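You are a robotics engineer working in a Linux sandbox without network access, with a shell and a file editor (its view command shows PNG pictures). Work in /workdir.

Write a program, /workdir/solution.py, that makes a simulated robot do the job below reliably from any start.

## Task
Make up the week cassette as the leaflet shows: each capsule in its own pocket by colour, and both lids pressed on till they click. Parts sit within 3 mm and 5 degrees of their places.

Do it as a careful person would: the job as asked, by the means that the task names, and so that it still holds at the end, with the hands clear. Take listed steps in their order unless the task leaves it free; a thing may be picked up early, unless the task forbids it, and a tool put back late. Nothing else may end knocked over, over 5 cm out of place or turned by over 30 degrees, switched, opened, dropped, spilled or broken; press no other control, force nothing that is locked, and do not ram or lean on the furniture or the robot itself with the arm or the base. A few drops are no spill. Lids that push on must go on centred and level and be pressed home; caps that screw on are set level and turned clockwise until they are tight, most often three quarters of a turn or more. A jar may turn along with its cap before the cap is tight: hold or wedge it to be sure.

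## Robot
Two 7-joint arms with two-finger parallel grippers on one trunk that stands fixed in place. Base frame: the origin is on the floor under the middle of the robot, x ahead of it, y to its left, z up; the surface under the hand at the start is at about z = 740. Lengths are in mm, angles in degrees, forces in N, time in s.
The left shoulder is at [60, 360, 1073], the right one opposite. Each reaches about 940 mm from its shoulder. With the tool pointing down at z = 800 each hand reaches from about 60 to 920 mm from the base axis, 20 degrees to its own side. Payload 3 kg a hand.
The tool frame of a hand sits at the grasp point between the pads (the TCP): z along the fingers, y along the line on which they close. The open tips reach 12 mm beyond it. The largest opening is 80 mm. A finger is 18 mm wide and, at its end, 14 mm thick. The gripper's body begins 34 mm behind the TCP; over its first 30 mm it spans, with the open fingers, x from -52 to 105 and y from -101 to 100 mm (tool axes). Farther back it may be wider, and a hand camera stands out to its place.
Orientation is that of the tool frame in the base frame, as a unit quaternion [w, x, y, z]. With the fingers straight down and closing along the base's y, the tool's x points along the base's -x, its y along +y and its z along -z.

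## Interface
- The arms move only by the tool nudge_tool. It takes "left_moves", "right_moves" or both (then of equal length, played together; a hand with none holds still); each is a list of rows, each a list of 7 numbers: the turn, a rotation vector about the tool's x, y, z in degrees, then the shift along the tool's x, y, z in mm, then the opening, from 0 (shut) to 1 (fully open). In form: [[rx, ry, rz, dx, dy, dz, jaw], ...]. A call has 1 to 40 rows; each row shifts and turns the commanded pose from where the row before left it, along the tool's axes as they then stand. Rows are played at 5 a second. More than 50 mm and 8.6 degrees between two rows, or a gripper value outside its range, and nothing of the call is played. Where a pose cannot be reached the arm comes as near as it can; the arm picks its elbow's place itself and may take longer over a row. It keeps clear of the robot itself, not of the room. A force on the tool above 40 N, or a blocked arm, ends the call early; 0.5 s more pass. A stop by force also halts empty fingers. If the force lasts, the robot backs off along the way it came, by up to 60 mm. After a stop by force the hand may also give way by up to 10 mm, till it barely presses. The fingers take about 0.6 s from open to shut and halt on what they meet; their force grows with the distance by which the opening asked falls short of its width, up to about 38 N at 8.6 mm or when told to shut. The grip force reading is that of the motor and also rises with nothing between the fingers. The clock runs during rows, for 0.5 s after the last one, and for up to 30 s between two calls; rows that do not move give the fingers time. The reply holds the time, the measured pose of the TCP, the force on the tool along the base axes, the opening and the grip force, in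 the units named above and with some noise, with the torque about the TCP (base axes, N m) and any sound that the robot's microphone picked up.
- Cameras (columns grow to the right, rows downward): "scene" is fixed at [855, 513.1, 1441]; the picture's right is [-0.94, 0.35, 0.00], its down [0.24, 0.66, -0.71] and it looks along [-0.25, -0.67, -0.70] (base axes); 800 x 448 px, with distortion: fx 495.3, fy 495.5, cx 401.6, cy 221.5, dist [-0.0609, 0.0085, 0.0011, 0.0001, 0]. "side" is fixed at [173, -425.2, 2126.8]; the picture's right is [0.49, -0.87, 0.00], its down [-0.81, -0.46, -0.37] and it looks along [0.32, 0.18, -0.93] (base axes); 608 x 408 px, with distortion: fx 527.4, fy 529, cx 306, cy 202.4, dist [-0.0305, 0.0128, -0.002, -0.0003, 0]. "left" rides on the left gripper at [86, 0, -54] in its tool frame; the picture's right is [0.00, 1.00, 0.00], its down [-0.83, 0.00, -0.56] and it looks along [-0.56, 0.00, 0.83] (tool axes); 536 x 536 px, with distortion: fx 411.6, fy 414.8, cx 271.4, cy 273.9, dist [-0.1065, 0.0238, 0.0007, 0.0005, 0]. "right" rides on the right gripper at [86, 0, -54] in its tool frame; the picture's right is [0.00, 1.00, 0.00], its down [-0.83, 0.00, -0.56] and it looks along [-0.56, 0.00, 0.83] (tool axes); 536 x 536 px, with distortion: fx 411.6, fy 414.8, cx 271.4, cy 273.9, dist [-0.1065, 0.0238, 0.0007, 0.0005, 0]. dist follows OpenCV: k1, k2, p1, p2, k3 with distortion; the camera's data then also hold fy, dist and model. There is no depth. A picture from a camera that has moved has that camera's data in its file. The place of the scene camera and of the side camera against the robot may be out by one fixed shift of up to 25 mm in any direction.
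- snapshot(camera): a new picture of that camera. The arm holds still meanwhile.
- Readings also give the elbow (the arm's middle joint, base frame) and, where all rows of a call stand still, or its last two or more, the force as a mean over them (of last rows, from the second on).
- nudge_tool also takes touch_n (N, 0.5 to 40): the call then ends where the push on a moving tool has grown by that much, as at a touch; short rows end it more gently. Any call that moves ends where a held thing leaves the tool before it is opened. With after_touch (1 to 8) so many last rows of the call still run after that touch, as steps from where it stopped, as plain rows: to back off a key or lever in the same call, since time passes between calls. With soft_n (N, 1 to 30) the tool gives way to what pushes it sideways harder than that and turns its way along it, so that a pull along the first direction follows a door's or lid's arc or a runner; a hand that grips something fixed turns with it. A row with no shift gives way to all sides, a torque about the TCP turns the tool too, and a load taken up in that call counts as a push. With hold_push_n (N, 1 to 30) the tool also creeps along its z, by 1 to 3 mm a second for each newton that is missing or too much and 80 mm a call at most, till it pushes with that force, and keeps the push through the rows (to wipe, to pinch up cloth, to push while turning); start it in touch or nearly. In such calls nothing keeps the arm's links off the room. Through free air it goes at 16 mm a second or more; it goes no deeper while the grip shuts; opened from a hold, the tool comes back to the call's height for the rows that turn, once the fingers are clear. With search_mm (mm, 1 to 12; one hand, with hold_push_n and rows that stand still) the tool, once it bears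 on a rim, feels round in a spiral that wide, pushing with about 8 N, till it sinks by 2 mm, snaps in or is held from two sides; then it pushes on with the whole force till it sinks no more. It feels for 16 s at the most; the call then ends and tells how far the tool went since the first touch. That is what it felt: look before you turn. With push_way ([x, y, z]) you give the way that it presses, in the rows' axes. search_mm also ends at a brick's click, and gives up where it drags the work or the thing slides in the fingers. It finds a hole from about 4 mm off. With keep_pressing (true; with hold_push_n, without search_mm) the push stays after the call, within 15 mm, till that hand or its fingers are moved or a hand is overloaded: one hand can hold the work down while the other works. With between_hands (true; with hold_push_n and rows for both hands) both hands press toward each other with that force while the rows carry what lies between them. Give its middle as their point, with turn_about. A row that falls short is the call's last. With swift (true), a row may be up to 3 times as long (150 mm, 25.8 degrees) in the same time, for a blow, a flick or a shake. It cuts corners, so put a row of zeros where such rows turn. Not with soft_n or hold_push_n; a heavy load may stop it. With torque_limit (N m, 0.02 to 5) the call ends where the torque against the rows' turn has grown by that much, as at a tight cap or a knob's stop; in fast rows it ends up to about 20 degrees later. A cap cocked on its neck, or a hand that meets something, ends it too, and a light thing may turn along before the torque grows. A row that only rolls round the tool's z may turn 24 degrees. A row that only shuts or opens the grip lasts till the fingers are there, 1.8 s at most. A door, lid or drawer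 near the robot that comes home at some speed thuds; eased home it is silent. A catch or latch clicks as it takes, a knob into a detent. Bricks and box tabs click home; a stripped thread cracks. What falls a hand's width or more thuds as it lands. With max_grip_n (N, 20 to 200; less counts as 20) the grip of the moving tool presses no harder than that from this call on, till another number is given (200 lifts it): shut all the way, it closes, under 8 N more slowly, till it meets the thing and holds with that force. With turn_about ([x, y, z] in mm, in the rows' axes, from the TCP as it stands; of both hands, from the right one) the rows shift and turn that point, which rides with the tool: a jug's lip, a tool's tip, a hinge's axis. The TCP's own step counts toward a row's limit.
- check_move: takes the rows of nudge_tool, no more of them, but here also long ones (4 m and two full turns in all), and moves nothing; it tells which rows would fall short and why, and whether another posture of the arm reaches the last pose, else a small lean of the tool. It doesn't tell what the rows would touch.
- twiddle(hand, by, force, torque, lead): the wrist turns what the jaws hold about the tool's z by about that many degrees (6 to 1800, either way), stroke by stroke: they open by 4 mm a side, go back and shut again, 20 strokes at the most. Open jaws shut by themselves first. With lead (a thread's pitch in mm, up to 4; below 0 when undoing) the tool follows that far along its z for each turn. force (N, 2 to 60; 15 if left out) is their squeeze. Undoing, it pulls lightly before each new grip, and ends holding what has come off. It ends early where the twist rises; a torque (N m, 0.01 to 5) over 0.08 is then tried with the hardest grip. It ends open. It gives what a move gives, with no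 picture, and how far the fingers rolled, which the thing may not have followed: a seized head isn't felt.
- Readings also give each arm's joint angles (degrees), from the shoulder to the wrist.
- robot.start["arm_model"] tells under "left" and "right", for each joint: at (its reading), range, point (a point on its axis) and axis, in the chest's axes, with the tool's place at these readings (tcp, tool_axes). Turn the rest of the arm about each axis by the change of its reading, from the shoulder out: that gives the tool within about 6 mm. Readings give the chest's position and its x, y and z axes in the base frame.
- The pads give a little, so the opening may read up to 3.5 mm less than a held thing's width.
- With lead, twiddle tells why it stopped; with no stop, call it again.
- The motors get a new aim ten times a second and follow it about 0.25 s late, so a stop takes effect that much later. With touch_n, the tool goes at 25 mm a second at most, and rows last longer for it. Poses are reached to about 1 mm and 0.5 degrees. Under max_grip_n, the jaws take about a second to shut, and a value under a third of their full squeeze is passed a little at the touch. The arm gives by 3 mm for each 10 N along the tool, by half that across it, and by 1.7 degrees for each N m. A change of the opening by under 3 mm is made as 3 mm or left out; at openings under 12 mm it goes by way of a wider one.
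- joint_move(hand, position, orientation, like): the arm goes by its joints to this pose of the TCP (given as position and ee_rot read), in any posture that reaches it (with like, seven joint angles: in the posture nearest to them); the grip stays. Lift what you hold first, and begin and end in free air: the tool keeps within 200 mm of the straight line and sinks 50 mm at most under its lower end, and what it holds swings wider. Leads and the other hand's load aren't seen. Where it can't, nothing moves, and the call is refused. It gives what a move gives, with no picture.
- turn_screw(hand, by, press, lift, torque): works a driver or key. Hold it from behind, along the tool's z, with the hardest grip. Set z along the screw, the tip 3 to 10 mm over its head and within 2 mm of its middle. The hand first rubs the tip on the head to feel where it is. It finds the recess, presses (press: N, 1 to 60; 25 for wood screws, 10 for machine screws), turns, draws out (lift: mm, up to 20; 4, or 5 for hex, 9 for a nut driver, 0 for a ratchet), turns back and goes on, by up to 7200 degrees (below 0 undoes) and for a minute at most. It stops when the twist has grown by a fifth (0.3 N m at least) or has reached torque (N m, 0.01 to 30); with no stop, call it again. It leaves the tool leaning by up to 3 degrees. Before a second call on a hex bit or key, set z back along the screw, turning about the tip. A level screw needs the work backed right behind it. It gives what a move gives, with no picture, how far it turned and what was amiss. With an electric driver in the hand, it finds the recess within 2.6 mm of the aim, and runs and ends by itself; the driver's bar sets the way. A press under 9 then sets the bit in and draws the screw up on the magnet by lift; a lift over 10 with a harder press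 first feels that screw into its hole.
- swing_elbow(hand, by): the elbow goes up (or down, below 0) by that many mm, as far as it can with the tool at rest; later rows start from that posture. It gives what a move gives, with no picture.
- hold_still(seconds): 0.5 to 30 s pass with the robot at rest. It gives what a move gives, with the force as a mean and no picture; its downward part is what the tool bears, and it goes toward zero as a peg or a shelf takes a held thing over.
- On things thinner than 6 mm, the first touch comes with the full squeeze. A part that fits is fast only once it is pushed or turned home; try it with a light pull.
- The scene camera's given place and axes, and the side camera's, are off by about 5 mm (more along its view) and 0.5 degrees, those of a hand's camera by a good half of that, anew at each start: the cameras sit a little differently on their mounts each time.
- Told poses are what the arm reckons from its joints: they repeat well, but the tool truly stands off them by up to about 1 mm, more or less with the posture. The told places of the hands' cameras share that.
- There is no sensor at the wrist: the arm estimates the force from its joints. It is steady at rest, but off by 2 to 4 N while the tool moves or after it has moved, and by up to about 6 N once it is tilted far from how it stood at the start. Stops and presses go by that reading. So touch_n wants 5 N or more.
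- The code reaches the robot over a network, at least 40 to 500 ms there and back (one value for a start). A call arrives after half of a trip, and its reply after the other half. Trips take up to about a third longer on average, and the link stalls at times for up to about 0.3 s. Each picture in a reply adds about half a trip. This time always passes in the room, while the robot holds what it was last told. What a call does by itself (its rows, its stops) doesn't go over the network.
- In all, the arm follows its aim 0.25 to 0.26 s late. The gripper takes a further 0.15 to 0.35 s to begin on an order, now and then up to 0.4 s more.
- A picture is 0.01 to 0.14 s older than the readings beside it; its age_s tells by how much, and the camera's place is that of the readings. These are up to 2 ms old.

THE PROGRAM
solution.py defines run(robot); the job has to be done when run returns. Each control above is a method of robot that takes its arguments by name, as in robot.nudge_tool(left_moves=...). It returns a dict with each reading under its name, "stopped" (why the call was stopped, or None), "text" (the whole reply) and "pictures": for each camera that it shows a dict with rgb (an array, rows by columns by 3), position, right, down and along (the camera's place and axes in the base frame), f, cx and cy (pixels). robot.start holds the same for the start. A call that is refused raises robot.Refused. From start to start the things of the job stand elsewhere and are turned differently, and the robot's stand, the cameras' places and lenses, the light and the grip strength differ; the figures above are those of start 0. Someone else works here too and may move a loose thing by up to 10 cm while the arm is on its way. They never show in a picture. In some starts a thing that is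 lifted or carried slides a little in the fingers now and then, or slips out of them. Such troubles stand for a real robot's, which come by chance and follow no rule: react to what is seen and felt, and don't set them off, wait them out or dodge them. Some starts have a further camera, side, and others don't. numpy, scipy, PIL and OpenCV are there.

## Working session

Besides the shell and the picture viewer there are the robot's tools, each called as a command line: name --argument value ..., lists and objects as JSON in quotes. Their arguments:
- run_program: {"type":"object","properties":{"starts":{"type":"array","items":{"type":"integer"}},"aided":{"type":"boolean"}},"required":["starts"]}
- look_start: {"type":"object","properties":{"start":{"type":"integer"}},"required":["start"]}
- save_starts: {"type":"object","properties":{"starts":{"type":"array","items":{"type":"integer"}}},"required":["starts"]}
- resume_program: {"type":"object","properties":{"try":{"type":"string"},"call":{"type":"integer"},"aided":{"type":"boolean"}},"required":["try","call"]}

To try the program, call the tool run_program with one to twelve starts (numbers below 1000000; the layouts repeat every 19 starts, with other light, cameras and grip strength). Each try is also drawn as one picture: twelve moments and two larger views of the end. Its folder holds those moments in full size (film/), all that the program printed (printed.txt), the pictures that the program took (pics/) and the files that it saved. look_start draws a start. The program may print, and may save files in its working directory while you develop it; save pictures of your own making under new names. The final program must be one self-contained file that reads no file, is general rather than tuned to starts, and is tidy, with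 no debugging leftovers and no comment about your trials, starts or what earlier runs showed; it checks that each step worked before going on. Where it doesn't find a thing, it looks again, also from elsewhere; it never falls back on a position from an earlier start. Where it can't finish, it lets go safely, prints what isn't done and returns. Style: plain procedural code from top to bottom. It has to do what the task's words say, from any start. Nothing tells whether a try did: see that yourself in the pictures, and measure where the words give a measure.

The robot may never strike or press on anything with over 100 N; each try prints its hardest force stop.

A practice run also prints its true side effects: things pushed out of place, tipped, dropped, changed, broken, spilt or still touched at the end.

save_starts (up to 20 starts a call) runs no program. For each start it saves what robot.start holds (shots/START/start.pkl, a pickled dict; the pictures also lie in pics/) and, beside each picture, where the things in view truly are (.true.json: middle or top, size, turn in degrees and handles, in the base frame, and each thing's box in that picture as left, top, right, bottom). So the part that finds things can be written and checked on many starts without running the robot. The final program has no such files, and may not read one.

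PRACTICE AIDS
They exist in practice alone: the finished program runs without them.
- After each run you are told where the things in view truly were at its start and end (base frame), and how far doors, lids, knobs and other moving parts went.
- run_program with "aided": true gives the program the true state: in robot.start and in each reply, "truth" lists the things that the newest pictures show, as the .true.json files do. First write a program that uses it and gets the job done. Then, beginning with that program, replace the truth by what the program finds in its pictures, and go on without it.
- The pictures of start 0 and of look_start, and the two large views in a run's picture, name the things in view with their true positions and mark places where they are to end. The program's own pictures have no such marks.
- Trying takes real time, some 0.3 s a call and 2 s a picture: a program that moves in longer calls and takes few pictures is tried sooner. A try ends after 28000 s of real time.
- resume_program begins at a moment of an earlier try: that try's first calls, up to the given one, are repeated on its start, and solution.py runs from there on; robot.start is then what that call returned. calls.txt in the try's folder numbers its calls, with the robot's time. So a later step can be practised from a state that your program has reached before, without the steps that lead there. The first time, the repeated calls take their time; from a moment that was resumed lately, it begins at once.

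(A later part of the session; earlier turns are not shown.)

```bash
cd /workdir; sed -n '/=== lids/,$p' runs/038_start97/log.txt | cut -c1-220 | grep -vE "skew|cassette \(|^stopped|^settle|^capsules" | sed -E 's/( +#[0-9]+){3,}/ #../' | head -150; python3 tmp/ev.py runs/038_*
```

```text
=== lids 761.3
   #92 part (702.8 -421.1 747.1 y90.5 l0.5,-1.2) 1.09 T[653 -166 755 y-65 t0]
   #93 part (701.3 -424.6 751.6 y90.1 l-0.7,0.5) 0.97 T[653 -166 755 y-65 t0]
grasp (-0.0 0.0 1.0 y-0.0 l-0.2,-0.0)
width 0.0
MISHAP
 #.. lids 0.95(630.7 -403.3 752.2 y88.5 l0.0,1.7) 0.91(765.4 -424.0 763.4 y90.3 l0.3,8.2)
parts (680.3 -156.1 754.2 y-65.3 l0.3,0.1) mat (659.7 144.7 748.3 y5.4 l0.0,0.0) (630.7 -403.3 752.2 y88.5 l0.0,1.7) (765.4 -424.0 763.4 y90.3 l0.3,8.2)
   #117 part (772.9 -415.4 746.3 y89.8 l-1.6,-1.8) 0.82 T[653 -166 755 y-65 t0]
   #118 part (772.1 -421.2 748.1 y90.5 l0.5,-2.4) 1.04 T[653 -166 755 y-65 t0]
grasp (-0.3 0.2 2.3 y-0.2 l0.2,0.1)
FAKE SLIP lid (770.8 -422.0 802.7 y90.3 l0.2,-2.2) 0.0
SET ASIDE (480.0 -120.0 747.5 y0.0 l0.0,0.0)
MISHAP
 #.. lids 0.94(631.1 -403.0 752.5 y88.5 l-0.1,1.5) 0.91(777.1 -423.5 750.6 y85.2 l-1.6,-5.0)
parts (681.2 -156.0 754.1 y-65.4 l0.1,-0.0) mat (660.2 144.8 748.2 y5.4 l0.0,0.0) (631.1 -403.0 752.5 y88.5 l-0.1,1.5) (777.1 -423.5 750.6 y85.2 l-1.6,-5.0)
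   #142 part (630.4 -402.6 748.8 y88.0 l1.1,1.1) 1.04 T[653 -166 755 y-65 t0]
   #143 part (631.4 -403.6 751.6 y88.7 l-0.3,0.5) 1.03 T[653 -166 755 y-65 t0]
grasp (0.4 -0.0 0.3 y0.3 l-0.2,-0.0)
   #144 held (0.2 0.0 -15.2 y0.0 l0.0,0.0) 0.82 (0.8 -0.3 -13.8 y-0.1 l-0.0,-0.3) 0.95
   #145 held (0.8 -0.3 -13.8 y-0.1 l-0.0,-0.3) 1.0 (1.1 -0.2 -13.9 y0.1 l-0.0,0.0) 1.0
   #146 held (0.8 -0.3 -13.8 y-0.1 l-0.0,-0.3) 0.96 (1.3 0.2 -14.3 y-0.3 l0.2,-1.1) 0.99
strip under lid (0.0 0.1 0.2 y0.1 l-0.0,-0.0) 
lowered (-0.1 -0.4 1.2 y0.0 l-0.1,0.2) [-1.8, 0.5, 0.5] 
heard snap
pressed 11.4 1.5 [-7.2, -2.1, 19.3] 
eased 1.7 [0.6, 1.2, 2.7] 
opened 
   #147 part (775.7 -424.3 752.9 y86.3 l0.1,-4.5) 1.06 T[653 -166 755 y-65 t0]
   #148 part (775.4 -424.7 754.0 y86.1 l-0.1,-4.3) 1.1 T[653 -166 755 y-65 t0]
grasp (0.1 0.7 0.6 y0.1 l0.1,0.0)
   #149 held (0.5 0.0 -15.5 y0.0 l0.0,-0.0) 0.95 (0.7 -0.0 -15.0 y-0.1 l0.0,-0.3) 0.96
   #150 held (0.5 0.0 -15.5 y0.0 l0.0,-0.0) 0.99 (0.7 0.4 -14.5 y0.0 l0.3,0.4) 0.93
FAKE SLIP lid (658.3 -179.2 806.2 y114.5 l-0.0,0.2) 0.0
SET ASIDE (480.0 -120.0 747.5 y0.0 l0.0,0.0)
MISHAP
 #.. lids 0.55(643.6 -146.2 775.3 y113.8 l6.1,-16.1)
parts (680.2 -156.4 753.9 y-65.5 l0.3,-0.0) mat (659.6 144.7 748.3 y5.4 l0.0,0.0) (643.6 -146.2 775.3 y113.8 l6.1,-16.1)
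   #160 part (643.4 -141.9 771.9 y114.2 l-0.3,-7.3) 0.64 T[652 -166 755 y-66 t0]
   #161 part (642.3 -138.8 768.4 y114.4 l3.5,-8.8) 0.68 T[652 -166 755 y-66 t0]
MISHAP
 #.. lids
parts (680.8 -156.1 754.0 y-65.5 l0.1,-0.0) mat (660.2 144.9 748.2 y5.4 l0.0,0.0)
MISHAP
 #.. lids 0.46(608.4 -170.8 763.0 y114.4 l0.7,-1.0)
parts (679.7 -157.3 754.4 y-65.5 l0.1,-0.1) mat (658.9 144.6 748.1 y5.4 l-0.0,-0.0) (608.4 -170.8 763.0 y114.4 l0.7,-1.0)
   #180 part (606.6 -161.9 763.6 y114.4 l-12.0,24.7) 0.42 T[652 -166 755 y-66 t0]
MISHAP
 #.. lids
parts (680.2 -156.5 753.9 y-65.5 l0.2,-0.1) mat (659.6 144.8 748.3 y5.4 l0.0,0.0)
MISHAP
 #.. lids 0.49(688.2 -539.7 761.4 y0.0 l10.4,0.4)
parts (680.8 -156.2 753.9 y-65.5 l0.1,-0.0) mat (660.2 144.9 748.1 y5.3 l0.0,0.0) (688.2 -539.7 761.4 y0.0 l10.4,0.4)
  stroke right (0.7 -3.0 9.2 y-0.2 l0.4,-0.1) 9.7 [-2.7, -0.4, 1.9] -> 10.0 [-2.1, 2.3, 2.5]
  stroke right (0.6 -3.0 8.8 y0.1 l0.1,-0.3) 9.3 [-2.1, -1.0, 3.0] -> 9.2 [-2.3, 0.6, 2.8]
  stroke right (0.3 -2.7 8.9 y-0.1 l0.0,-0.1) 9.3 [-1.2, -2.4, 2.0] -> 9.1 [-2.6, 1.5, 6.2]
  stroke right (0.4 -1.6 6.4 y-0.0 l0.0,-0.3) 6.6 [-2.1, -0.9, 3.5] -> 6.9 [-2.2, 2.0, 5.5]
 #.. cassette again (680.1 -156.7 754.8 y-65.2 l0.2,0.1)
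 #.. cassette again (680.3 -156.9 754.5 y-65.1 l0.3,0.0)
 #.. cassette again (680.2 -157.0 754.6 y-65.1 l0.3,0.1)
 #.. cassette again (680.3 -156.9 754.4 y-65.1 l0.3,-0.0)
 #.. cassette again (680.2 -156.8 754.5 y-65.1 l0.3,0.0)
 #.. cassette again (680.2 -157.0 754.6 y-65.1 l0.3,0.0)
 #.. cassette again (680.1 -157.0 754.5 y-65.1 l0.3,-0.0)
 #.. cassette again (680.1 -157.0 754.7 y-65.1 l0.3,0.1)
 #.. cassette again (680.2 -156.8 754.6 y-65.1 l0.3,0.1)
 #.. cassette again (680.4 -156.9 754.4 y-65.1 l0.3,-0.0)
 #.. cassette again (680.2 -157.0 754.5 y-65.1 l0.4,0.1)
 #.. cassette again (680.3 -157.0 754.4 y-65.1 l0.2,0.0)
 #.. cassette again (680.1 -156.9 754.6 y-65.1 l0.3,0.1)
 #.. cassette again (680.1 -156.8 754.4 y-65.0 l0.3,0.0)
 #.. cassette again (680.2 -156.8 754.5 y-65.0 l0.4,0.1)
 #.. cassette again (680.1 -156.9 754.6 y-65.1 l0.3,-0.0)
 #.. cassette again (680.1 -156.9 754.8 y-65.1 l0.3,0.1)
 #.. cassette again (680.0 -157.0 754.7 y-65.1 l0.3,0.0)
   #276 part (683.3 -537.5 756.8 y-1.6 l2.4,4.6) 0.59 T[652 -166 755 y-65 t0]
   #277 part (676.2 -537.0 758.8 y-1.7 l3.7,4.4) 0.6 T[652 -166 755 y-65 t0]
MISHAP
CONTORTED [32.3, 4.3, -50.6, 134.8, 5.0, 42.4, -21.9]
now [-14.3, 2.8, -4.0, 134.7, 0.0, 42.6, -18.2] None
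 #.. lids
parts (680.1 -157.3 753.9 y-65.3 l0.0,-0.1) mat (659.0 144.4 748.1 y5.4 l-0.0,0.0)
MISHAP
 #.. lids 0.51(651.6 -173.2 766.0 y114.9 l-1.1,6.1)
parts (680.1 -156.6 754.0 y-65.3 l0.1,-0.1) mat (659.7 144.8 748.1 y5.4 l0.0,0.0) (651.6 -173.2 766.0 y114.9 l-1.1,6.1)
   #296 part (651.1 -167.9 757.9 y115.3 l3.3,-3.7) 0.7 T[652 -166 755 y-65 t0]
   #297 part (651.0 -167.6 757.1 y115.0 l3.2,-5.5) 0.73 T[652 -166 755 y-65 t0]
grasp (0.4 -0.7 11.2 y0.0 l-0.0,-0.1)
width 24.0
MISHAP
 #.. lids 0.61(677.4 -207.5 768.9 y106.3 l-0.1,8.6)
parts (680.9 -156.1 753.8 y-65.2 l0.2,-0.0) mat (660.1 145.0 748.3 y5.4 l-0.0,0.0) (677.4 -207.5 768.9 y106.3 l-0.1,8.6)
   #307 part (677.4 -208.6 769.8 y106.4 l-0.8,8.5) 1.08 T[652 -166 755 y-65 t0]
   #308 part (677.4 -208.4 769.7 y106.3 l-0.8,8.3) 1.05 T[652 -166 755 y-65 t0]
grasp (0.4 -0.4 -0.0 y-0.1 l-0.1,0.1)
SET ASIDE (480.0 -120.0 747.5 y0.0 l0.0,0.0)
 #.. cassette again (680.1 -156.8 754.5 y-65.2 l0.3,0.0)
 #.. cassette again (679.7 -156.9 754.3 y-65.2 l0.3,0.0)
 #.. cassette again (679.8 -157.0 754.5 y-65.2 l0.4,0.0)
 #.. cassette again (679.9 -156.8 754.4 y-65.2 l0.3,-0.1)
 #.. cassette again (679.8 -156.7 754.7 y-65.2 l0.4,0.0)
 #.. cassette again (679.9 -156.9 754.4 y-65.2 l0.3,-0.0)
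 #.. cassette again (679.9 -156.9 754.6 y-65.2 l0.3,-0.0)
 #.. cassette again (679.9 -156.7 754.3 y-65.2 l0.3,-0.0)
 #.. cassette again (679.8 -156.9 754.5 y-65.3 l0.3,-0.0)
 #.. cassette again (679.8 -156.9 754.8 y-65.2 l0.4,0.0)
 #.. cassette again (679.8 -156.9 754.8 y-65.2 l0.3,-0.0)
 #.. cassette again (679.8 -156.9 754.5 y-65.2 l0.4,-0.0)
 #.. cassette again (680.0 -156.9 754.4 y-65.2 l0.3,0.0)
 #.. cassette again (679.8 -156.9 754.5 y-65.2 l0.3,0.0)
   #366    #367 CONTORTED [41.3, 5.6, -59.8, 134.7, 7.0, 42.7, -23.6]
now [-16.0, 2.9, -2.5, 134.6, 0.5, 42.7, -18.9] None
   #368 cassette again (679.9 -156.8 754.5 y-65.2 l0.3,-0.0)
 #.. cassette again (679.4 -157.1 755.1 y-65.3 l0.3,-0.1)
 #.. cassette again (679.9 -157.0 754.8 y-65.3 l0.3,-0.1)
 #.. cassette again (680.1 -157.0 754.8 y-65.2 l0.3,-0.0)
 #.. cassette again (680.0 -156.9 754.7 y-65.3 l0.4,0.0)
 #.. cassette again (680.0 -156.9 754.7 y-65.2 l0.3,-0.0)
 #.. cassette again (680.1 -157.0 754.4 y-65.3 l0.3,-0.0)
   #393 part (479.7 -120.2 749.5 y-0.1 l1.5,0.1) 0.98 T[652 -166 755 y-66 t0]
   #394 part (479.9 -119.8 747.8 y0.0 l0.9,-0.1) 1.01 T[652 -166 755 y-66 t0]
grasp (0.3 -0.0 -0.0 y-0.3 l-0.0,-0.2)
   #395 held (0.3 0.0 -14.9 y0.0 l0.0,0.2) 0.96 (0.4 -0.2 -14.7 y0.0 l-0.2,0.2) 0.94
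   #396 held (0.3 0.0 -14.9 y0.0 l0.0,0.2) 0.97 (0.6 -0.2 -14.4 y0.2 l-0.2,0.4) 1.0
   #397 held (0.3 0.0 -14.9 y0.0 l0.0,0.2) 0.76 (0.1 -0.6 -15.0 y-0.9 l-0.2,-3.6) 0.87
 #.. cassette again (680.0 -157.0 754.7 y-65.2 l0.3,0.0)
   #401 held (0.3 0.0 -14.9 y0.0 l0.0,0.2) 0.99 (0.3 -0.5 -15.0 y0.2 l0.0,0.6) 0.98
   #402 held (0.3 0.0 -14.9 y0.0 l0.0,0.2) 0.96 (-0.0 -0.7 -15.1 y-1.0 l-0.2,-4.3) 0.92
 #.. cassette again (679.8 -157.0 755.1 y-65.3 l0.3,-0.1)
   #406 held (0.3 0.0 -14.9 y0.0 l0.0,0.2) 0.99 (0.4 -0.1 -14.5 y0.2 l-0.1,0.6) 0.99
   #407 held (0.3 0.0 -14.9 y0.0 l0.0,0.2) 0.92 (0.3 -0.2 -16.1 y-0.8 l-0.1,-3.0) 0.82
 #.. cassette again (680.0 -156.9 755.0 y-65.2 l0.3,0.0)
SET ASIDE (650.0 70.0 751.5 y0.0 l0.0,0.0)
   #411 final lid morning (-1.6 1.7 0.9 y-2.0 l0.3,-2.4) 0.5
   #412 final lid evening (1.0 0.8 0.5 y0.7 l1.1,1.6) 0.64
038_start100 13 capsules, worst 2.1 mm 2 deg  ; mishaps 4 strokes 2 snaps 2 real slips 1 fake 3
038_start101 13 capsules, worst 2.6 mm 2 deg  ; mishaps 4 strokes 2 snaps 2 real slips 0 fake 4
038_start88 13 capsules, worst 2.4 mm 1 deg  ; mishaps 2 strokes 1 snaps 2 real slips 0 fake 2
038_start90 13 capsules, worst 2.5 mm 2 deg  ; mishaps 4 strokes 2 snaps 2 real slips 0 fake 2
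038_start96 13 capsules, worst 2.8 mm 3 deg  ; mishaps 0 strokes 1 snaps 2 real slips 0 fake 0
038_start97 13 capsules, worst 8.3 mm 4 deg STRIP morning strip [-3.37748541 -5.5956416 ] | CAPSULE moringa capsule morning2 [-2.4 -4.3] z764 skew 4 | CAPSULE moringa capsule morning4 [-2.2 -1.7] z763 skew 4 | CAPSULE beetroot capsule morning1 [-2.3 -6.2] z765 skew 4 | CAPSULE moringa capsule morning0 [-4.  -7.3] z766 skew 4 | CAPSULE calcium capsule morning6 [-2.9  1.3] z761 skew 4 | CAPSULE calcium capsule morning5 [-2.7 -0.7] z762 skew 4 | CAPSULE beetroot capsule morning3 [-3.  -3.2] z764 skew 4 ; mishaps 10 strokes 6 snaps 1 real slips 0 fake 2
038_start98 13 capsules, worst 2.9 mm 1 deg  ; mishaps 3 strokes 3 snaps 2 real slips 0 fake 3
038_start99 13 capsules, worst 2.6 mm 2 deg  ; mishaps 5 strokes 4 snaps 2 real slips 0 fake 4
```

```bash
cd /workdir; cat src/h_parts.py
```

```text
# ---------------------------------------------------------------- strips and lids

def view_part(work, hand, part, fit, yaw):
    """Two close views of a loose strip or lid along the given yaw.  Returns its pose, or None, and the first view."""
    here = hand_pose(work, hand)
    stands = [pose(part[:3, 3], yaw) @ pose((-45, aside, 100)) for aside in (40, -40)]
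    travel(work, hand, min(stands, key=lambda stand: strain(work, hand, stand) + gap(stand, here)[0] / 100))
    views = [look(work, hand)]
    first, part = max((fit(views, raised(level(part), height)) for height in (0, -9, 9)), key=merit_of)
    LOG('part', PS(part), round(first, 2), TRUE(work, 'strip', part))  #DBG
    if first < 0.55:
        return None, views[0]
    travel(work, hand, pose(part[:3, 3], yaw) @ pose((-12, 0, 45)))
    views.append(look(work, hand))
    merit, part = max((fit(views, level(part) @ pose((along, 0, 0))) for along in (0, 5, -5)), key=merit_of)
    LOG('part', PS(part), round(merit, 2), TRUE(work, 'strip', part))  #DBG
    return part if merit > max(0.7, first - 0.3) else None, views[0]


def easiest(work, hand, frame, grip=pose(15 * UP)):
    """Of a thing's pose and the same turned by half a turn, the one at which that grip suits the arm better."""
    return min((frame, frame @ pose(yaw=180)), key=lambda option: strain(work, hand, option @ grip))


def holds(work, hand, width):
    return work["opening"][hand] == 0 and abs(grip_width(work, hand) - width) < 3


def grasp_part(work, hand, part, grip, width, opening):
    """Close the fingers at the grip pose on a strip or lid of that width.  Returns its pose in the hand, or None."""
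    grasp = part @ grip
    above = grasp @ pose(22 * UP)
    set_fingers(work, hand, opening)
    if not move(work, hand, above) or not settle(work, hand, above, 0.6):
        return None
    lower(work, hand, (inverse(grasp) @ hand_pose(work, hand))[2, 3], 5, way=-grasp[:3, 2])
    error = inverse(grasp) @ hand_pose(work, hand)
    LOG('grasp', PS(error))  #DBG
    if error[2, 3] < 4:
        set_fingers(work, hand, 0)
    if not holds(work, hand, width):
        LOG('width', grip_width(work, hand))  #DBG
        set_fingers(work, hand, opening)
        return None
    return inverse(grip @ pose(error[:3, 3] * (1, 0, 1), 0, (0, lean_of(error)[1])))


def fit_held(view, outline, held):
    """The pose in the hand of the strip or lid that it holds: as before, unless it has clearly slid."""
    views = stark([from_hand(view)])
    _, before, _ = fit_outline(views, outline, held, (0.05,) * 6, (1, 0.8))
    starts = [pose((x, 0, z), 0, (0, tip)) @ held
              for tip in (0, 4, -4, 8, -8, 14, -14) for x, z in ((0, 0), (0, -4), (4, -2), (-4, -2))]
    frame, share, _ = best_fit(views, outline, starts, (2, 0.5, 2, 1, 3, 1), (4, 2, 1, 0.8), 0 if before > 0.75 else 1)
    LOG('held', PS(held), round(before, 2), PS(frame), round(share, 2))  #DBG
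    return frame if share > max(0.6, before + np.clip(0.6 * (1 - before), 0.07, 0.15)) else held


def put_down(work, hand, place, held, opening):
    """Set the strip or lid down at that pose, if the hand still holds it.  Tells whether it got there."""
    grasp = place @ inverse(held)
    if grip_width(work, hand) > 3:
        rise(work, hand, TABLE + 70)
        move(work, hand, raised(grasp, max(TABLE + 70 - grasp[2, 3], 10)))
    arrived = grip_width(work, hand) > 3
    if arrived:
        lower(work, hand, hand_pose(work, hand)[2, 3] - grasp[2, 3] + 5, 15)
    set_fingers(work, hand, opening)
    rise(work, hand, TABLE + 70)
    return arrived


def way_in(work, hand, goal):
    """A way to a pose over a bay by an end of the cassette, since a part that slips over its side turns over."""
    here = hand_pose(work, hand)
    (x, y, z), (_, side, _) = carry(inverse(work["cassette"]), [goal[:3, 3], here[:3, 3]])
    if gap(here, goal)[0] < 70:
        return []
    options = []
    for end in (x + 125, x - 125):
        corners = carry(work["cassette"], [(end, np.clip(side, -95, 95), z), (end, y, z)])
        way = [shifted(goal, corner - goal[:3, 3]) for corner in corners]
        crowding = max(0, 120 - carry(inverse(work["sheet"]), corners)[:, 2].min())
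        effort = sum(min(40 * strain(work, hand, frame), 500) for frame in way)
        options.append((gap(here, way[0])[0] + 30 * crowding + effort, way))
    return min(options, key=lambda option: option[0])[1]


def carry_over(work, hand, target, held, height, width, outline, body):
    """Carry a held strip or lid low over the table till it hangs at that height over its place.

    target is that place in the frame of the cassette, and body the corners of what the held thing hides.
    Returns its pose in the hand and the last view, or None if the thing or the cassette got lost.
    """
    for _ in range(3):
        views = []
        goal = raised(work["cassette"] @ target, height) @ inverse(held)
        rise(work, hand, goal[2, 3])
        here = hand_pose(work, hand)
        way = [pose(here[:3, 3], yaw_of(here), lean_of(goal))] + way_in(work, hand, goal)
        for back in (55, 10):
            if not move(work, hand, *way, goal @ pose((-back, 0, 0))) or not holds(work, hand, width):
                return None
            view, way = look(work, hand), []
            held = fit_held(view, outline, held)
            views.append(hiding(view, carry(view["hand"] @ held, body)))
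        if track_cassette(work, views):
            return held, views[-1]
        if not find_cassette_again(work, hand, carry(held, body)):
            break
    return None


def strip_sits(work, hand, name):
    """Look whether a strip lies down in its bay."""
    seat = work["cassette"] @ seat_of(name)
    travel(work, hand, easiest(work, hand, seat @ pose((0, 0, 76), 90)))
    views = [look(work, hand)]
    work["seated"].add(name)
    if track_cassette(work, views):
        seat = work["cassette"] @ seat_of(name)
        strip, share, _ = fit_outline(views, strip_outline, seat, (3, 3, 4, 0.05, 3, 2), (4, 2, 1.2, 1))
        distance, angle = gap(seat, strip)
        LOG('sits', PS(inverse(seat) @ strip), round(share, 2))  #DBG
        if share > 0.6 and distance < 2.5 and angle < 1.5 and strip_colour(views, strip) == name:
            return True
    work["seated"].remove(name)
    return False


def lower_strip(work, hand, name, held):
    """Carry the held strip to its bay and lower it in.  Tells whether it went down to the bay's floor."""
    body = grid((-90, 82), (-20.5, 20.5), (0.5, -STRIP_HEIGHT))
    for _ in range(3):
        arrival = carry_over(work, hand, seat_of(name), held, 23, 2 * STRIP[1], strip_outline, body)
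        if arrival is None:
            break
        held = arrival[0]
        seat = work["cassette"] @ seat_of(name) @ inverse(held)
        if (move(work, hand, raised(seat, 23), raised(seat, 12)) and settle(work, hand, raised(seat, 12), 0.45)
                and holds(work, hand, 2 * STRIP[1])):
            for x, y in ((1.8, 0), (-3.6, 0), (1.8, 1.3), (0, -2.6), (0, 1.3)):
                if touch_down(work, hand, seat) < 2.5:
                    return True
                creep(work, hand, seat[:3, :3] @ (x, y, 0), 2.0)
    return False


def plan_strip_grip(work, hand, name, strip):
    """Where on a strip the hand has room for its fingers and gets to the bay with ease, in the strip's frame."""
    options = []
    for yaw in (0, 180):
        for x in (0, 15, -15, 30, -30, 45, -45):
            grip = pose((x, 0, 4.5), yaw)
            soles = carry(strip @ grip, finger_soles(2 * STRIP[1] + 4, 43))
            lift = np.clip(np.max(ground_height(work, soles, None, 0.7) + 1 - soles[:, 2]), 0, 5)
            cost = strain(work, hand, strip @ grip) + strain(work, hand, work["cassette"] @ seat_of(name) @ grip)
            options.append((min(cost, 100) + abs(x) / 10 + 4 * lift, raised(grip, lift)))
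    return min(options, key=lambda option: option[0])[1]


def tip_upright(work, hand, name, place):
    """Look which way the pockets of a strip face that lies on its side, and push it over onto its base."""
    strip = find_tipped_strip(look_around(work, hand, place, 0), area_around(place, 150), name)
    if strip is None:
        return
    x, y, _ = -strip[:3, 2]
    side = pose(strip[:3, 3] + STRIP[1] * UP, np.degrees(np.arctan2(y, x)))
    set_fingers(work, hand, 0)
    travel(work, hand, side @ pose((-16, 0, 40)))
    if not lower(work, hand, 47 - FINGER_TIP, 5):
        creep(work, hand, 34 * side[:3, 0], 2.0, touch_n=12)
    rise(work, hand, TABLE + 90)


def move_strip(work, hand, name, strip):
    """Take a strip from about this pose to its bay.  Tells whether it lies there."""
    if strip[2, 2] < 0.6:
        tip_upright(work, hand, name, strip[:3, 3])
        return False
    work["opening"][hand] = 60
    strip = easiest(work, hand, strip)
    strip, view = view_part(work, hand, strip, fit_strip, yaw_of(strip))
    tab = None if strip is None or strip_colour([view], strip) != name else has_tab(view, strip)
    if tab is None:
        return False
    strip = strip if tab else strip @ pose(yaw=180)
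    grip = plan_strip_grip(work, hand, name, strip)
    if abs(wrap(yaw_of(strip @ grip) - yaw_of(view["hand"]))) > 90:
        strip, _ = view_part(work, hand, strip, fit_strip, yaw_of(strip @ grip))
    held = None if strip is None else grasp_part(work, hand, strip, grip, 2 * STRIP[1], 43)
    if held is None:
        return False
    if not lower_strip(work, hand, name, held):
        put_down(work, hand, strip, held, 43)
        return False
    set_fingers(work, hand, 43)
    return strip_sits(work, hand, name)


def seat_strip(work, name):
    """Go on till a strip lies in its bay; after each mishap the whole table is looked over anew."""
    for attempt in range(8):
        strip = work["strips"].pop(name, None)
        if strip is not None:
            costs = {hand: min(100, strain(work, hand, easiest(work, hand, strip))) + SIDES[hand] * 5 for hand in SIDES}
            if move_strip(work, min(costs, key=costs.get), name, strip):
                return True
        LOG('MISHAP')  #DBG
        take_stock(work, attempt)
    return False


def has_clicked(work):
    return "snap" in work["heard"] or "click" in work["heard"]


def try_lid(work, hand, seat):
    """Lift the held lid clear and set it down lightly toward the seat pose.  Returns how far above that it rests."""
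    if hand_pose(work, hand)[2, 3] < seat[2, 3] + 10:
        creep(work, hand, 7.5 * UP)
    above = raised(seat, max(8, hand_pose(work, hand)[2, 3] - seat[2, 3]))
    if move(work, hand, above) and settle(work, hand, above, 0.45) and holds(work, hand, 2 * HANDLE[1]):
        return touch_down(work, hand, seat)
    return np.inf


def ease_on(work, hand, seat, surely_down):
    """Set the held lid lightly on its strip.  Tells whether it is down at both ends.

    An end that rests on the rim lifts the lid by only two millimetres, and pressing it then would jolt the capsules
    askew.  So unless it comes lower than the height surely_down, it is tried at several places to compare.
    """
    for y in (0, 1.5, -1.5):
        heights = {}
        for x in (0.3, 2.0, -1.4):
            heights[x] = try_lid(work, hand, seat @ pose((x, y, 0)))
            if has_clicked(work) or heights[x] < surely_down:
                return True
        lowest = min(heights.values())
        if lowest < 4:
            middle = np.mean([x for x in heights if heights[x] < lowest + 0.8])
            if try_lid(work, hand, seat @ pose((middle, y, 0))) < lowest + 0.8 or has_clicked(work):
                return True
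    return False


def press_home(work, hand):
    """Press the lid little by little till it clicks, and ease off again."""
    top, depth = hand_pose(work, hand)[2, 3], 0
    while not has_clicked(work) and depth < 30:
        if creep(work, hand, -1.9 * UP):
            return
        depth += 1.9
    LOG('pressed', round(depth, 1), round(top - hand_pose(work, hand)[2, 3], 1), work["reading"][hand + "_force"], JOLT(work))  #DBG
    creep(work, hand, (depth - top + hand_pose(work, hand)[2, 3]) * UP)
    LOG('eased', round(top - hand_pose(work, hand)[2, 3], 1), work["reading"][hand + "_force"], JOLT(work))  #DBG


def press_lid(work, hand, name, grasped, slant):
    """Carry the lid, grasped at that pose in the hand, to its strip and press it on.  Tells whether it clicked.

    A lid that has tipped in the fingers by more than slant would not go on level, and is not tried.
    """
    handle = grid((-18, 18), (-7, 7), (0, HANDLE_HEIGHT))
    target = inverse(work["cassette"]) @ easiest(work, hand, work["cassette"] @ raised(seat_of(name), LID_SEAT))
    held = fit_held(look(work, hand), lid_outline, grasped) if rise(work, hand, TABLE + 65) else grasped
    arrival = carry_over(work, hand, target, held, 24, 2 * HANDLE[1], lid_outline, handle)
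    if arrival is None or gap(grasped, arrival[0])[1] > slant:
        return False
    held, view = arrival
    strip, _, _ = fit_outline([view], strip_outline, work["cassette"] @ seat_of(name),
                              (0.7, 0.7, 0.3, 0.1, 0.1, 0.5), (1.2, 1, 0.8))
    LOG('strip under lid', PS(inverse(work["cassette"] @ seat_of(name)) @ strip), JOLT(work))  #DBG
    seat = level(strip) @ inverse(seat_of(name)) @ target @ inverse(held)
    work["heard"] = ""
    slide = max(0, grasped[2, 3] - held[2, 3])
    if move(work, hand, raised(seat, 24), raised(seat, 12)) and ease_on(work, hand, seat, 1.4 - slide):
        press_home(work, hand)
    if not has_clicked(work):
        creep(work, hand, 8 * UP)
    return has_clicked(work)


def is_off_cassette(work, lid):
    return box_distance(work["cassette"], CASSETTE, carry(lid, rectangle(0, 0, 0, *LID, 0)[:, :3])).min() > 2


def plan_lid_grip(work, hand, lid):
    """The cost of taking a lid, its pose that suits, the grip in its frame and the width between the fingers.

    The handle is taken by its sides, so far back that the camera sees the lid's end; by its ends if there is no room.
    """
    back = np.clip(work["mount"][hand][0, 3] + LID[0] + 4, 0, 6)
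    options = []
    for cost, grip, width in ((0, pose((-back, 0, 0)), 2 * HANDLE[1]), (50, pose(yaw=90), 2 * HANDLE[0])):
        grip = raised(grip, FINGER_TIP + 2.5)
        frame = easiest(work, hand, lid, grip)
        cost += min(100, strain(work, hand, level(frame) @ grip)) + SIDES[hand] * 5 - lid[2, 3] / 2 + lid[0, 3] / 100
        options.append((cost, frame, grip, width))
    return min(options, key=lambda option: option[0])


def view_lid(work, hand, guess, grip):
    """The pose of a loose lid from close by, or None; if it is not quite at the guess, it is sought nearby."""
    lid, view = view_part(work, hand, guess, fit_lid, yaw_of(guess @ grip))
    if lid is not None:
        return lid
    for merit, lid in loose_lids(work, [view], area_around(guess[:3, 3], 130)):
        if merit > 0.8 and gap(guess, lid)[0] < 40:
            lid = easiest(work, hand, lid, grip)
            return view_part(work, hand, lid, fit_lid, yaw_of(lid @ grip))[0]
    return None


def move_lid(work, name, slant):
    """Take the handiest loose lid to a strip, or to a place where it can be taken better.  False after a mishap."""
    hand, index = min(((hand, index) for hand in SIDES for index in range(len(work["lids"]))),
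                      key=lambda option: plan_lid_grip(work, option[0], work["lids"][option[1]])[0])
    _, guess, grip, width = plan_lid_grip(work, hand, work["lids"].pop(index))
    work["opening"][hand] = 44
    lid = view_lid(work, hand, guess, grip)
    held = None if lid is None else grasp_part(work, hand, lid, grip, width, width + 12)
    if held is None:
        work["doubts"].append(guess)
        return False
    if width == 2 * HANDLE[1] and is_off_cassette(work, lid) and press_lid(work, hand, name, held, slant):
        work["closed"].add(name)
        set_fingers(work, hand, width + 12)
        LOG('opened', JOLT(work))  #DBG
        return rise(work, hand, TABLE + 90)
    place = easiest(work, hand, raised(free_place(work, hand, (96, 44)), LID_HEIGHT), inverse(held))
    LOG('SET ASIDE', PS(place))  #DBG
    if not put_down(work, hand, place, held, width + 12):
        return False
    work["lids"].append(place)
    return True


def close_strip(work, name):
    """Go on till a lid has clicked on a strip; after each mishap the table and the open pockets are looked over."""
    open_rows = [row for row in ROWS if row not in work["closed"]]
    for attempt in range(10):
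        if attempt and sum(is_off_cassette(work, lid) for lid in work["lids"]) == len(open_rows):
            for row in open_rows:
                for index in range(len(POCKETS)):
                    straighten(work, row, index)
        if not (work["lids"] and move_lid(work, name, 2.5 + attempt / 2)):
            LOG('MISHAP')  #DBG
            take_stock(work, attempt)
        if name in work["closed"]:
            return True
    return False
```

```bash
cd /workdir; cat src/g_survey.py; ls runs/038_start97 runs/038_start97/film; cat tmp/show.py
```

```text
# ---------------------------------------------------------------- keeping track of the things

def area_around(point, half):
    return (max(point[0] - half, WORK_AREA[0] - 60), point[0] + half, point[1] - half, point[1] + half)


def overhead(work, hand, point, height, yaw=0.0):
    """A pose from which the camera looks steeply down on a point, drawn in to where the arm reaches."""
    frame = pose((point[0], point[1], TABLE + height), yaw) @ pose(lean=(0, 15))
    for _ in range(60):
        if strain(work, hand, frame) < 8:
            break
        frame = shifted(frame, -10 * outward(work, hand, frame))
    return frame


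def look_around(work, hand, point, round_number):
    """Three views of the surroundings of a point; later rounds look from other sides."""
    views = []
    yaw = (0, -50, 50)[round_number % 3]
    for offset in ((-60, 90), (-60, -90), (60, 0)):
        travel(work, hand, overhead(work, hand, carry(pose(point, yaw), (*offset, 0)), 225, yaw))
        views.append(look(work, hand))
    return views


def survey(work, round_number):
    """Views of the whole table; the first ones also tell how each camera sits on its hand."""
    views = []
    shift, yaw = ((0, 0), (35, -25), (-35, 25))[round_number % 3]
    for hand, places in (("left", ((450, 260), (680, 280), (640, 120))),
                         ("right", ((450, -560), (680, -560), (680, -290), (680, -20), (450, -20), (450, -290)))):
        pictures, mounts = [], []
        work["opening"][hand] = 80
        for x, y in places:
            travel(work, hand, overhead(work, hand, (x, y + shift), 225, yaw))
            play(work, hand, [[0] * 6])
            pictures.append(work["robot"].snapshot(camera=hand)["pictures"][hand])
            mounts.append(inverse(hand_pose(work, hand)) @ camera_pose(pictures[-1]))
        if hand not in work["mount"]:
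            told = pose(np.mean([mount[:3, 3] for mount in mounts], axis=0))
            told[:3, :3] = Rotation.from_matrix([mount[:3, :3] for mount in mounts]).mean().as_matrix()
            mount, share = find_mount(pictures, told, grip_width(work, hand))
            LOG('mount', hand, (mount - told)[:3, 3], share)  #DBG
            if share < 0.7:
                continue
            work["told"][hand], work["mount"][hand] = told, mount
            work["gain"][hand] = find_gain(pictures, mount, grip_width(work, hand))
        views += [look(work, hand, picture) for picture in pictures]
    return views


def read_leaflet(work):
    for middle in (-170, -280, -60):
        views = []
        for y in (middle + 60, middle - 60):
            travel(work, "right", pose((690, y, TABLE + 250), lean=(0, -20)))
            views.append(look(work, "right"))
        sheet = find_sheet(*views)
        found = None if sheet is None else read_drawing(views, sheet)
        if found:
            work["sheet"], work["plan"] = found
            LOG('leaflet', work["sheet"][:2, 3], work["plan"])  #DBG
            return True
    return False


def footprints(work):
    """Pose and half size of the cassette and of the loose strips and lids."""
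    things = [(strip, (STRIP[0] + 8, STRIP[1])) for strip in work["strips"].values()]
    things += [(lid, LID) for lid in work["lids"]]
    return things + ([] if work["cassette"] is None else [(work["cassette"], CASSETTE)])


def without_sheet(work, view):
    """The view without the leaflet, whose pictures look like the things themselves."""
    camera = inverse(work["sheet"]) @ view["camera"]
    rows, columns = np.indices(view["free"].shape)
    ways = rays(dict(view, camera=camera), np.dstack([columns, rows]))
    hits = camera[:3, 3] - ways * camera[2, 3] / np.minimum(ways[:, 2:], -1e-6)
    clear = (np.abs(hits[:, 0]) > SHEET[0] + 10) | (hits[:, 1] < 0)
    return dict(view, free=view["free"] * clear.reshape(rows.shape))


def loose_lids(work, views, area):
    """Merit and pose of the lids in these views that are not yet pressed on, the best first."""
    return [(merit, lid) for merit, lid in find_lids(views, area)
            if all(gap(work["cassette"] @ seat_of(name), lid)[0] > 15 for name in work["closed"])]


def note_parts(work, views):
    """Take note of the cassette, the mat and the loose strips and lids that these views show."""
    found = {"cassette": find_cassette(views, WORK_AREA, work["seated"]), "mat": find_mat(views, WORK_AREA)}
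    work.update({key: frame for key, frame in found.items() if frame is not None})
    if work["cassette"] is None:
        return
    for name in [name for name in ROWS if name not in work["seated"]]:
        for finder in (find_strip, find_tipped_strip):
            strip = finder(views, WORK_AREA, name)
            if strip is not None:
                work["strips"][name] = strip
                break
    lids = [(merit - 0.1 * sum(box_distance(doubt, LID, lid[:3, 3]) < 0 for doubt in work["doubts"]), lid)
            for merit, lid in loose_lids(work, views, WORK_AREA)]
    LOG('lids', *['%.2f' % m + PS(l) for m, l in lids])  #DBG
    work["lids"] = [lid for _, lid in sorted(lids, key=merit_of, reverse=True)[:len(ROWS) - len(work["closed"])]]
    LOG('parts', PS(work["cassette"]), 'mat', PS(work["mat"]), *[k[0] + PS(s) for k, s in work["strips"].items()], *map(PS, work["lids"]))  #DBG


def floor_under(work, point):
    on_mat = work["mat"] is not None and box_distance(work["mat"], MAT, point) < 0
    return TABLE + MAT_FLOOR * on_mat


def is_gone(view, capsule):
    """Whether a view shows a capsule's place clearly, and no capsule there."""
    point = capsule["pose"][:3, 3]
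    ring = point + rectangle(0, 0, 0, 18, 18, 4, 8.0)[:, :3]
    if unit(view["camera"][:3, 3] - point)[2] < 0.77 or not is_free(view, project(view, ring)).all():
        return False
    return fit_outline([view], capsule_outline, capsule["pose"], (3, 3, 0.1, 0.01, 0.1, 8), (5, 3, 1.5))[1] < 0.7


def note_capsules(work, views):
    """Bring the list of loose capsules up to date with what these views show."""
    seen = []
    for view in views:
        eye = view["camera"][:3, 3]
        middle = eye + view["camera"][:3, 2] * (TABLE - eye[2]) / view["camera"][2, 2]
        area = area_around(middle, 0.85 * (eye[2] - TABLE))
        for capsule in find_capsules(view, area, TABLE + 7):
            place = capsule["pose"][:3, 3]
            if all(box_distance(frame, half, place) > 2 for frame, half in footprints(work)):
                place += (place - eye) * (floor_under(work, place) + CAPSULE_RADIUS - place[2]) / (place[2] - eye[2])
                seen.append((np.linalg.norm(place - eye), capsule))
    older = [old for old in work["capsules"] if not any(is_gone(view, old) for view in views)]
    work["capsules"] = apart([capsule for _, capsule in sorted(seen, key=lambda pair: pair[0])] + older)


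def track_cassette(work, views):
    """Refit the cassette where it was last seen.  False if these views don't show it there."""
    def outline(eye):
        return cassette_outline(eye, work["seated"])

    def merit(fit):
        return fit[1] + relief(views, [fit[0] @ seat_of(name) for name in work["seated"]])

    starts = [work["cassette"] @ pose(shift) for shift in grid((0, -4, 4), (0, -4, 4), 0)]
    fits = [fit_outline(views, outline, start, (3, 3, 0.7, 0.2, 0.2, 2), (4, 2, 1.2, 1)) for start in starts]
    frame, share, shown = max(fits, key=merit)
    LOG('cassette', PS(frame), round(share, 2), round(shown, 2), 'pol', round(merit((frame, 0)), 2), 'first', round(merit(fits[0]), 2), TRUE(work, 'cassette', frame))  #DBG
    if share < 0.65 or shown < 0.1 or work["seated"] and merit((frame, share)) < 1.25:
        return False
    work["cassette"] = level(frame)
    return True


def find_cassette_again(work, hand, held=None):
    """Look for the cassette around its last place; held: the corners of what the hand holds, in its frame."""
    for round_number in range(3):
        views = look_around(work, hand, work["cassette"][:3, 3], round_number)
        if held is not None:
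            views = [hiding(view, carry(view["hand"], held)) for view in views]
        frame = find_cassette(views, area_around(work["cassette"][:3, 3], 280), work["seated"])
        LOG('cassette again', PS(frame))  #DBG
        if frame is not None:
            work["cassette"] = level(frame)
            return True
    return False


def take_stock(work, round_number):
    """Survey the table.  Tells whether all that is still needed was seen."""
    views = survey(work, round_number)
    if len(work["mount"]) < len(SIDES):
        return False
    if work["plan"] is None and not read_leaflet(work):
        return False
    views = [without_sheet(work, view) for view in views]
    note_parts(work, views)
    note_capsules(work, views)
    LOG('capsules', *[c["colour"][0:3] + str(c["pose"][:2, 3].round().astype(int)) for c in work["capsules"]])  #DBG
    wanted = [colour for name in ROWS for index, colour in enumerate(work["plan"][name])
              if (name, index) not in work["filled"]]
    loose = [capsule["colour"] for capsule in work["capsules"]]
    return (work["cassette"] is not None and work["mat"] is not None
            and len(work["strips"]) + len(work["seated"]) == len(work["lids"]) + len(work["closed"]) == len(ROWS)
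            and all(loose.count(colour) >= wanted.count(colour) for colour in wanted))

runs/038_start97:
calls.txt
film
film.png
log.txt
pics
printed.txt
solution.py
views.pkl

runs/038_start97/film:
00_0s.png
01_84s.png
02_145s.png
03_209s.png
04_337s.png
05_523s.png
06_798s.png
07_1048s.png
08_1325s.png
09_1548s.png
10_1908s.png
11_2310s.png
exec(open('/workdir/tmp/lib.py').read())
E=loadviews(sys.argv[1]); ims=[]
for n in map(int,sys.argv[2:]):
    im=np.ascontiguousarray(overlay(mkview(E[n]),[],sc=1,gamma=.8,mask=False)); cv2.putText(im,str(n),(5,20),0,.7,(255,0,0),2); ims.append(im)
while len(ims)%3 and len(ims)>3: ims.append(ims[0]*0)
save('/workdir/tmp/o.png',np.vstack([np.hstack(ims[i:i+3]) for i in range(0,len(ims),3)]))
```

```bash
cd /workdir; python3 tmp/show.py runs/038_start97 160 161 180 296 297 307
```

```text
Traceback (most recent call last):
  File "/workdir/tmp/show.py", line 2, in <module>
    E=loadviews(sys.argv[1]); ims=[]
  File "<string>", line 43, in loadviews
IndexError: list index out of range
```

View /workdir/tmp/o.png

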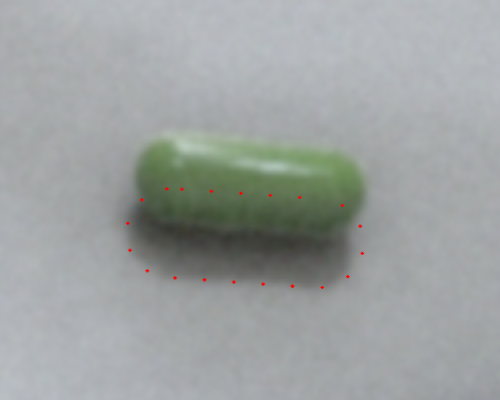

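```bash
cd /workdir; sed -n 38,50p tmp/lib.py; python3 tmp/show.py 038_start97 160 161 180 296 297 307
```

```text
        m=w>best; out[m]=sample(v['rgb'],px)[m]; best=np.maximum(best,w)
    return out
def up(im): return np.ascontiguousarray(im.transpose(1,0,2)[::-1,::-1])
def loadviews(run):
    out={}
    f=open(sorted(glob.glob(f'/workdir/runs/{run}*/views.pkl')+glob.glob(f'/workdir/runs/{run}/views.pkl'),key=len)[0],'rb')
    while True:
        try: e=pickle.load(f)
        except EOFError: break
        out[e['n']]=e
    if 'gain' not in out[1]['state']:
        g={}
        for h in SIDES:
```

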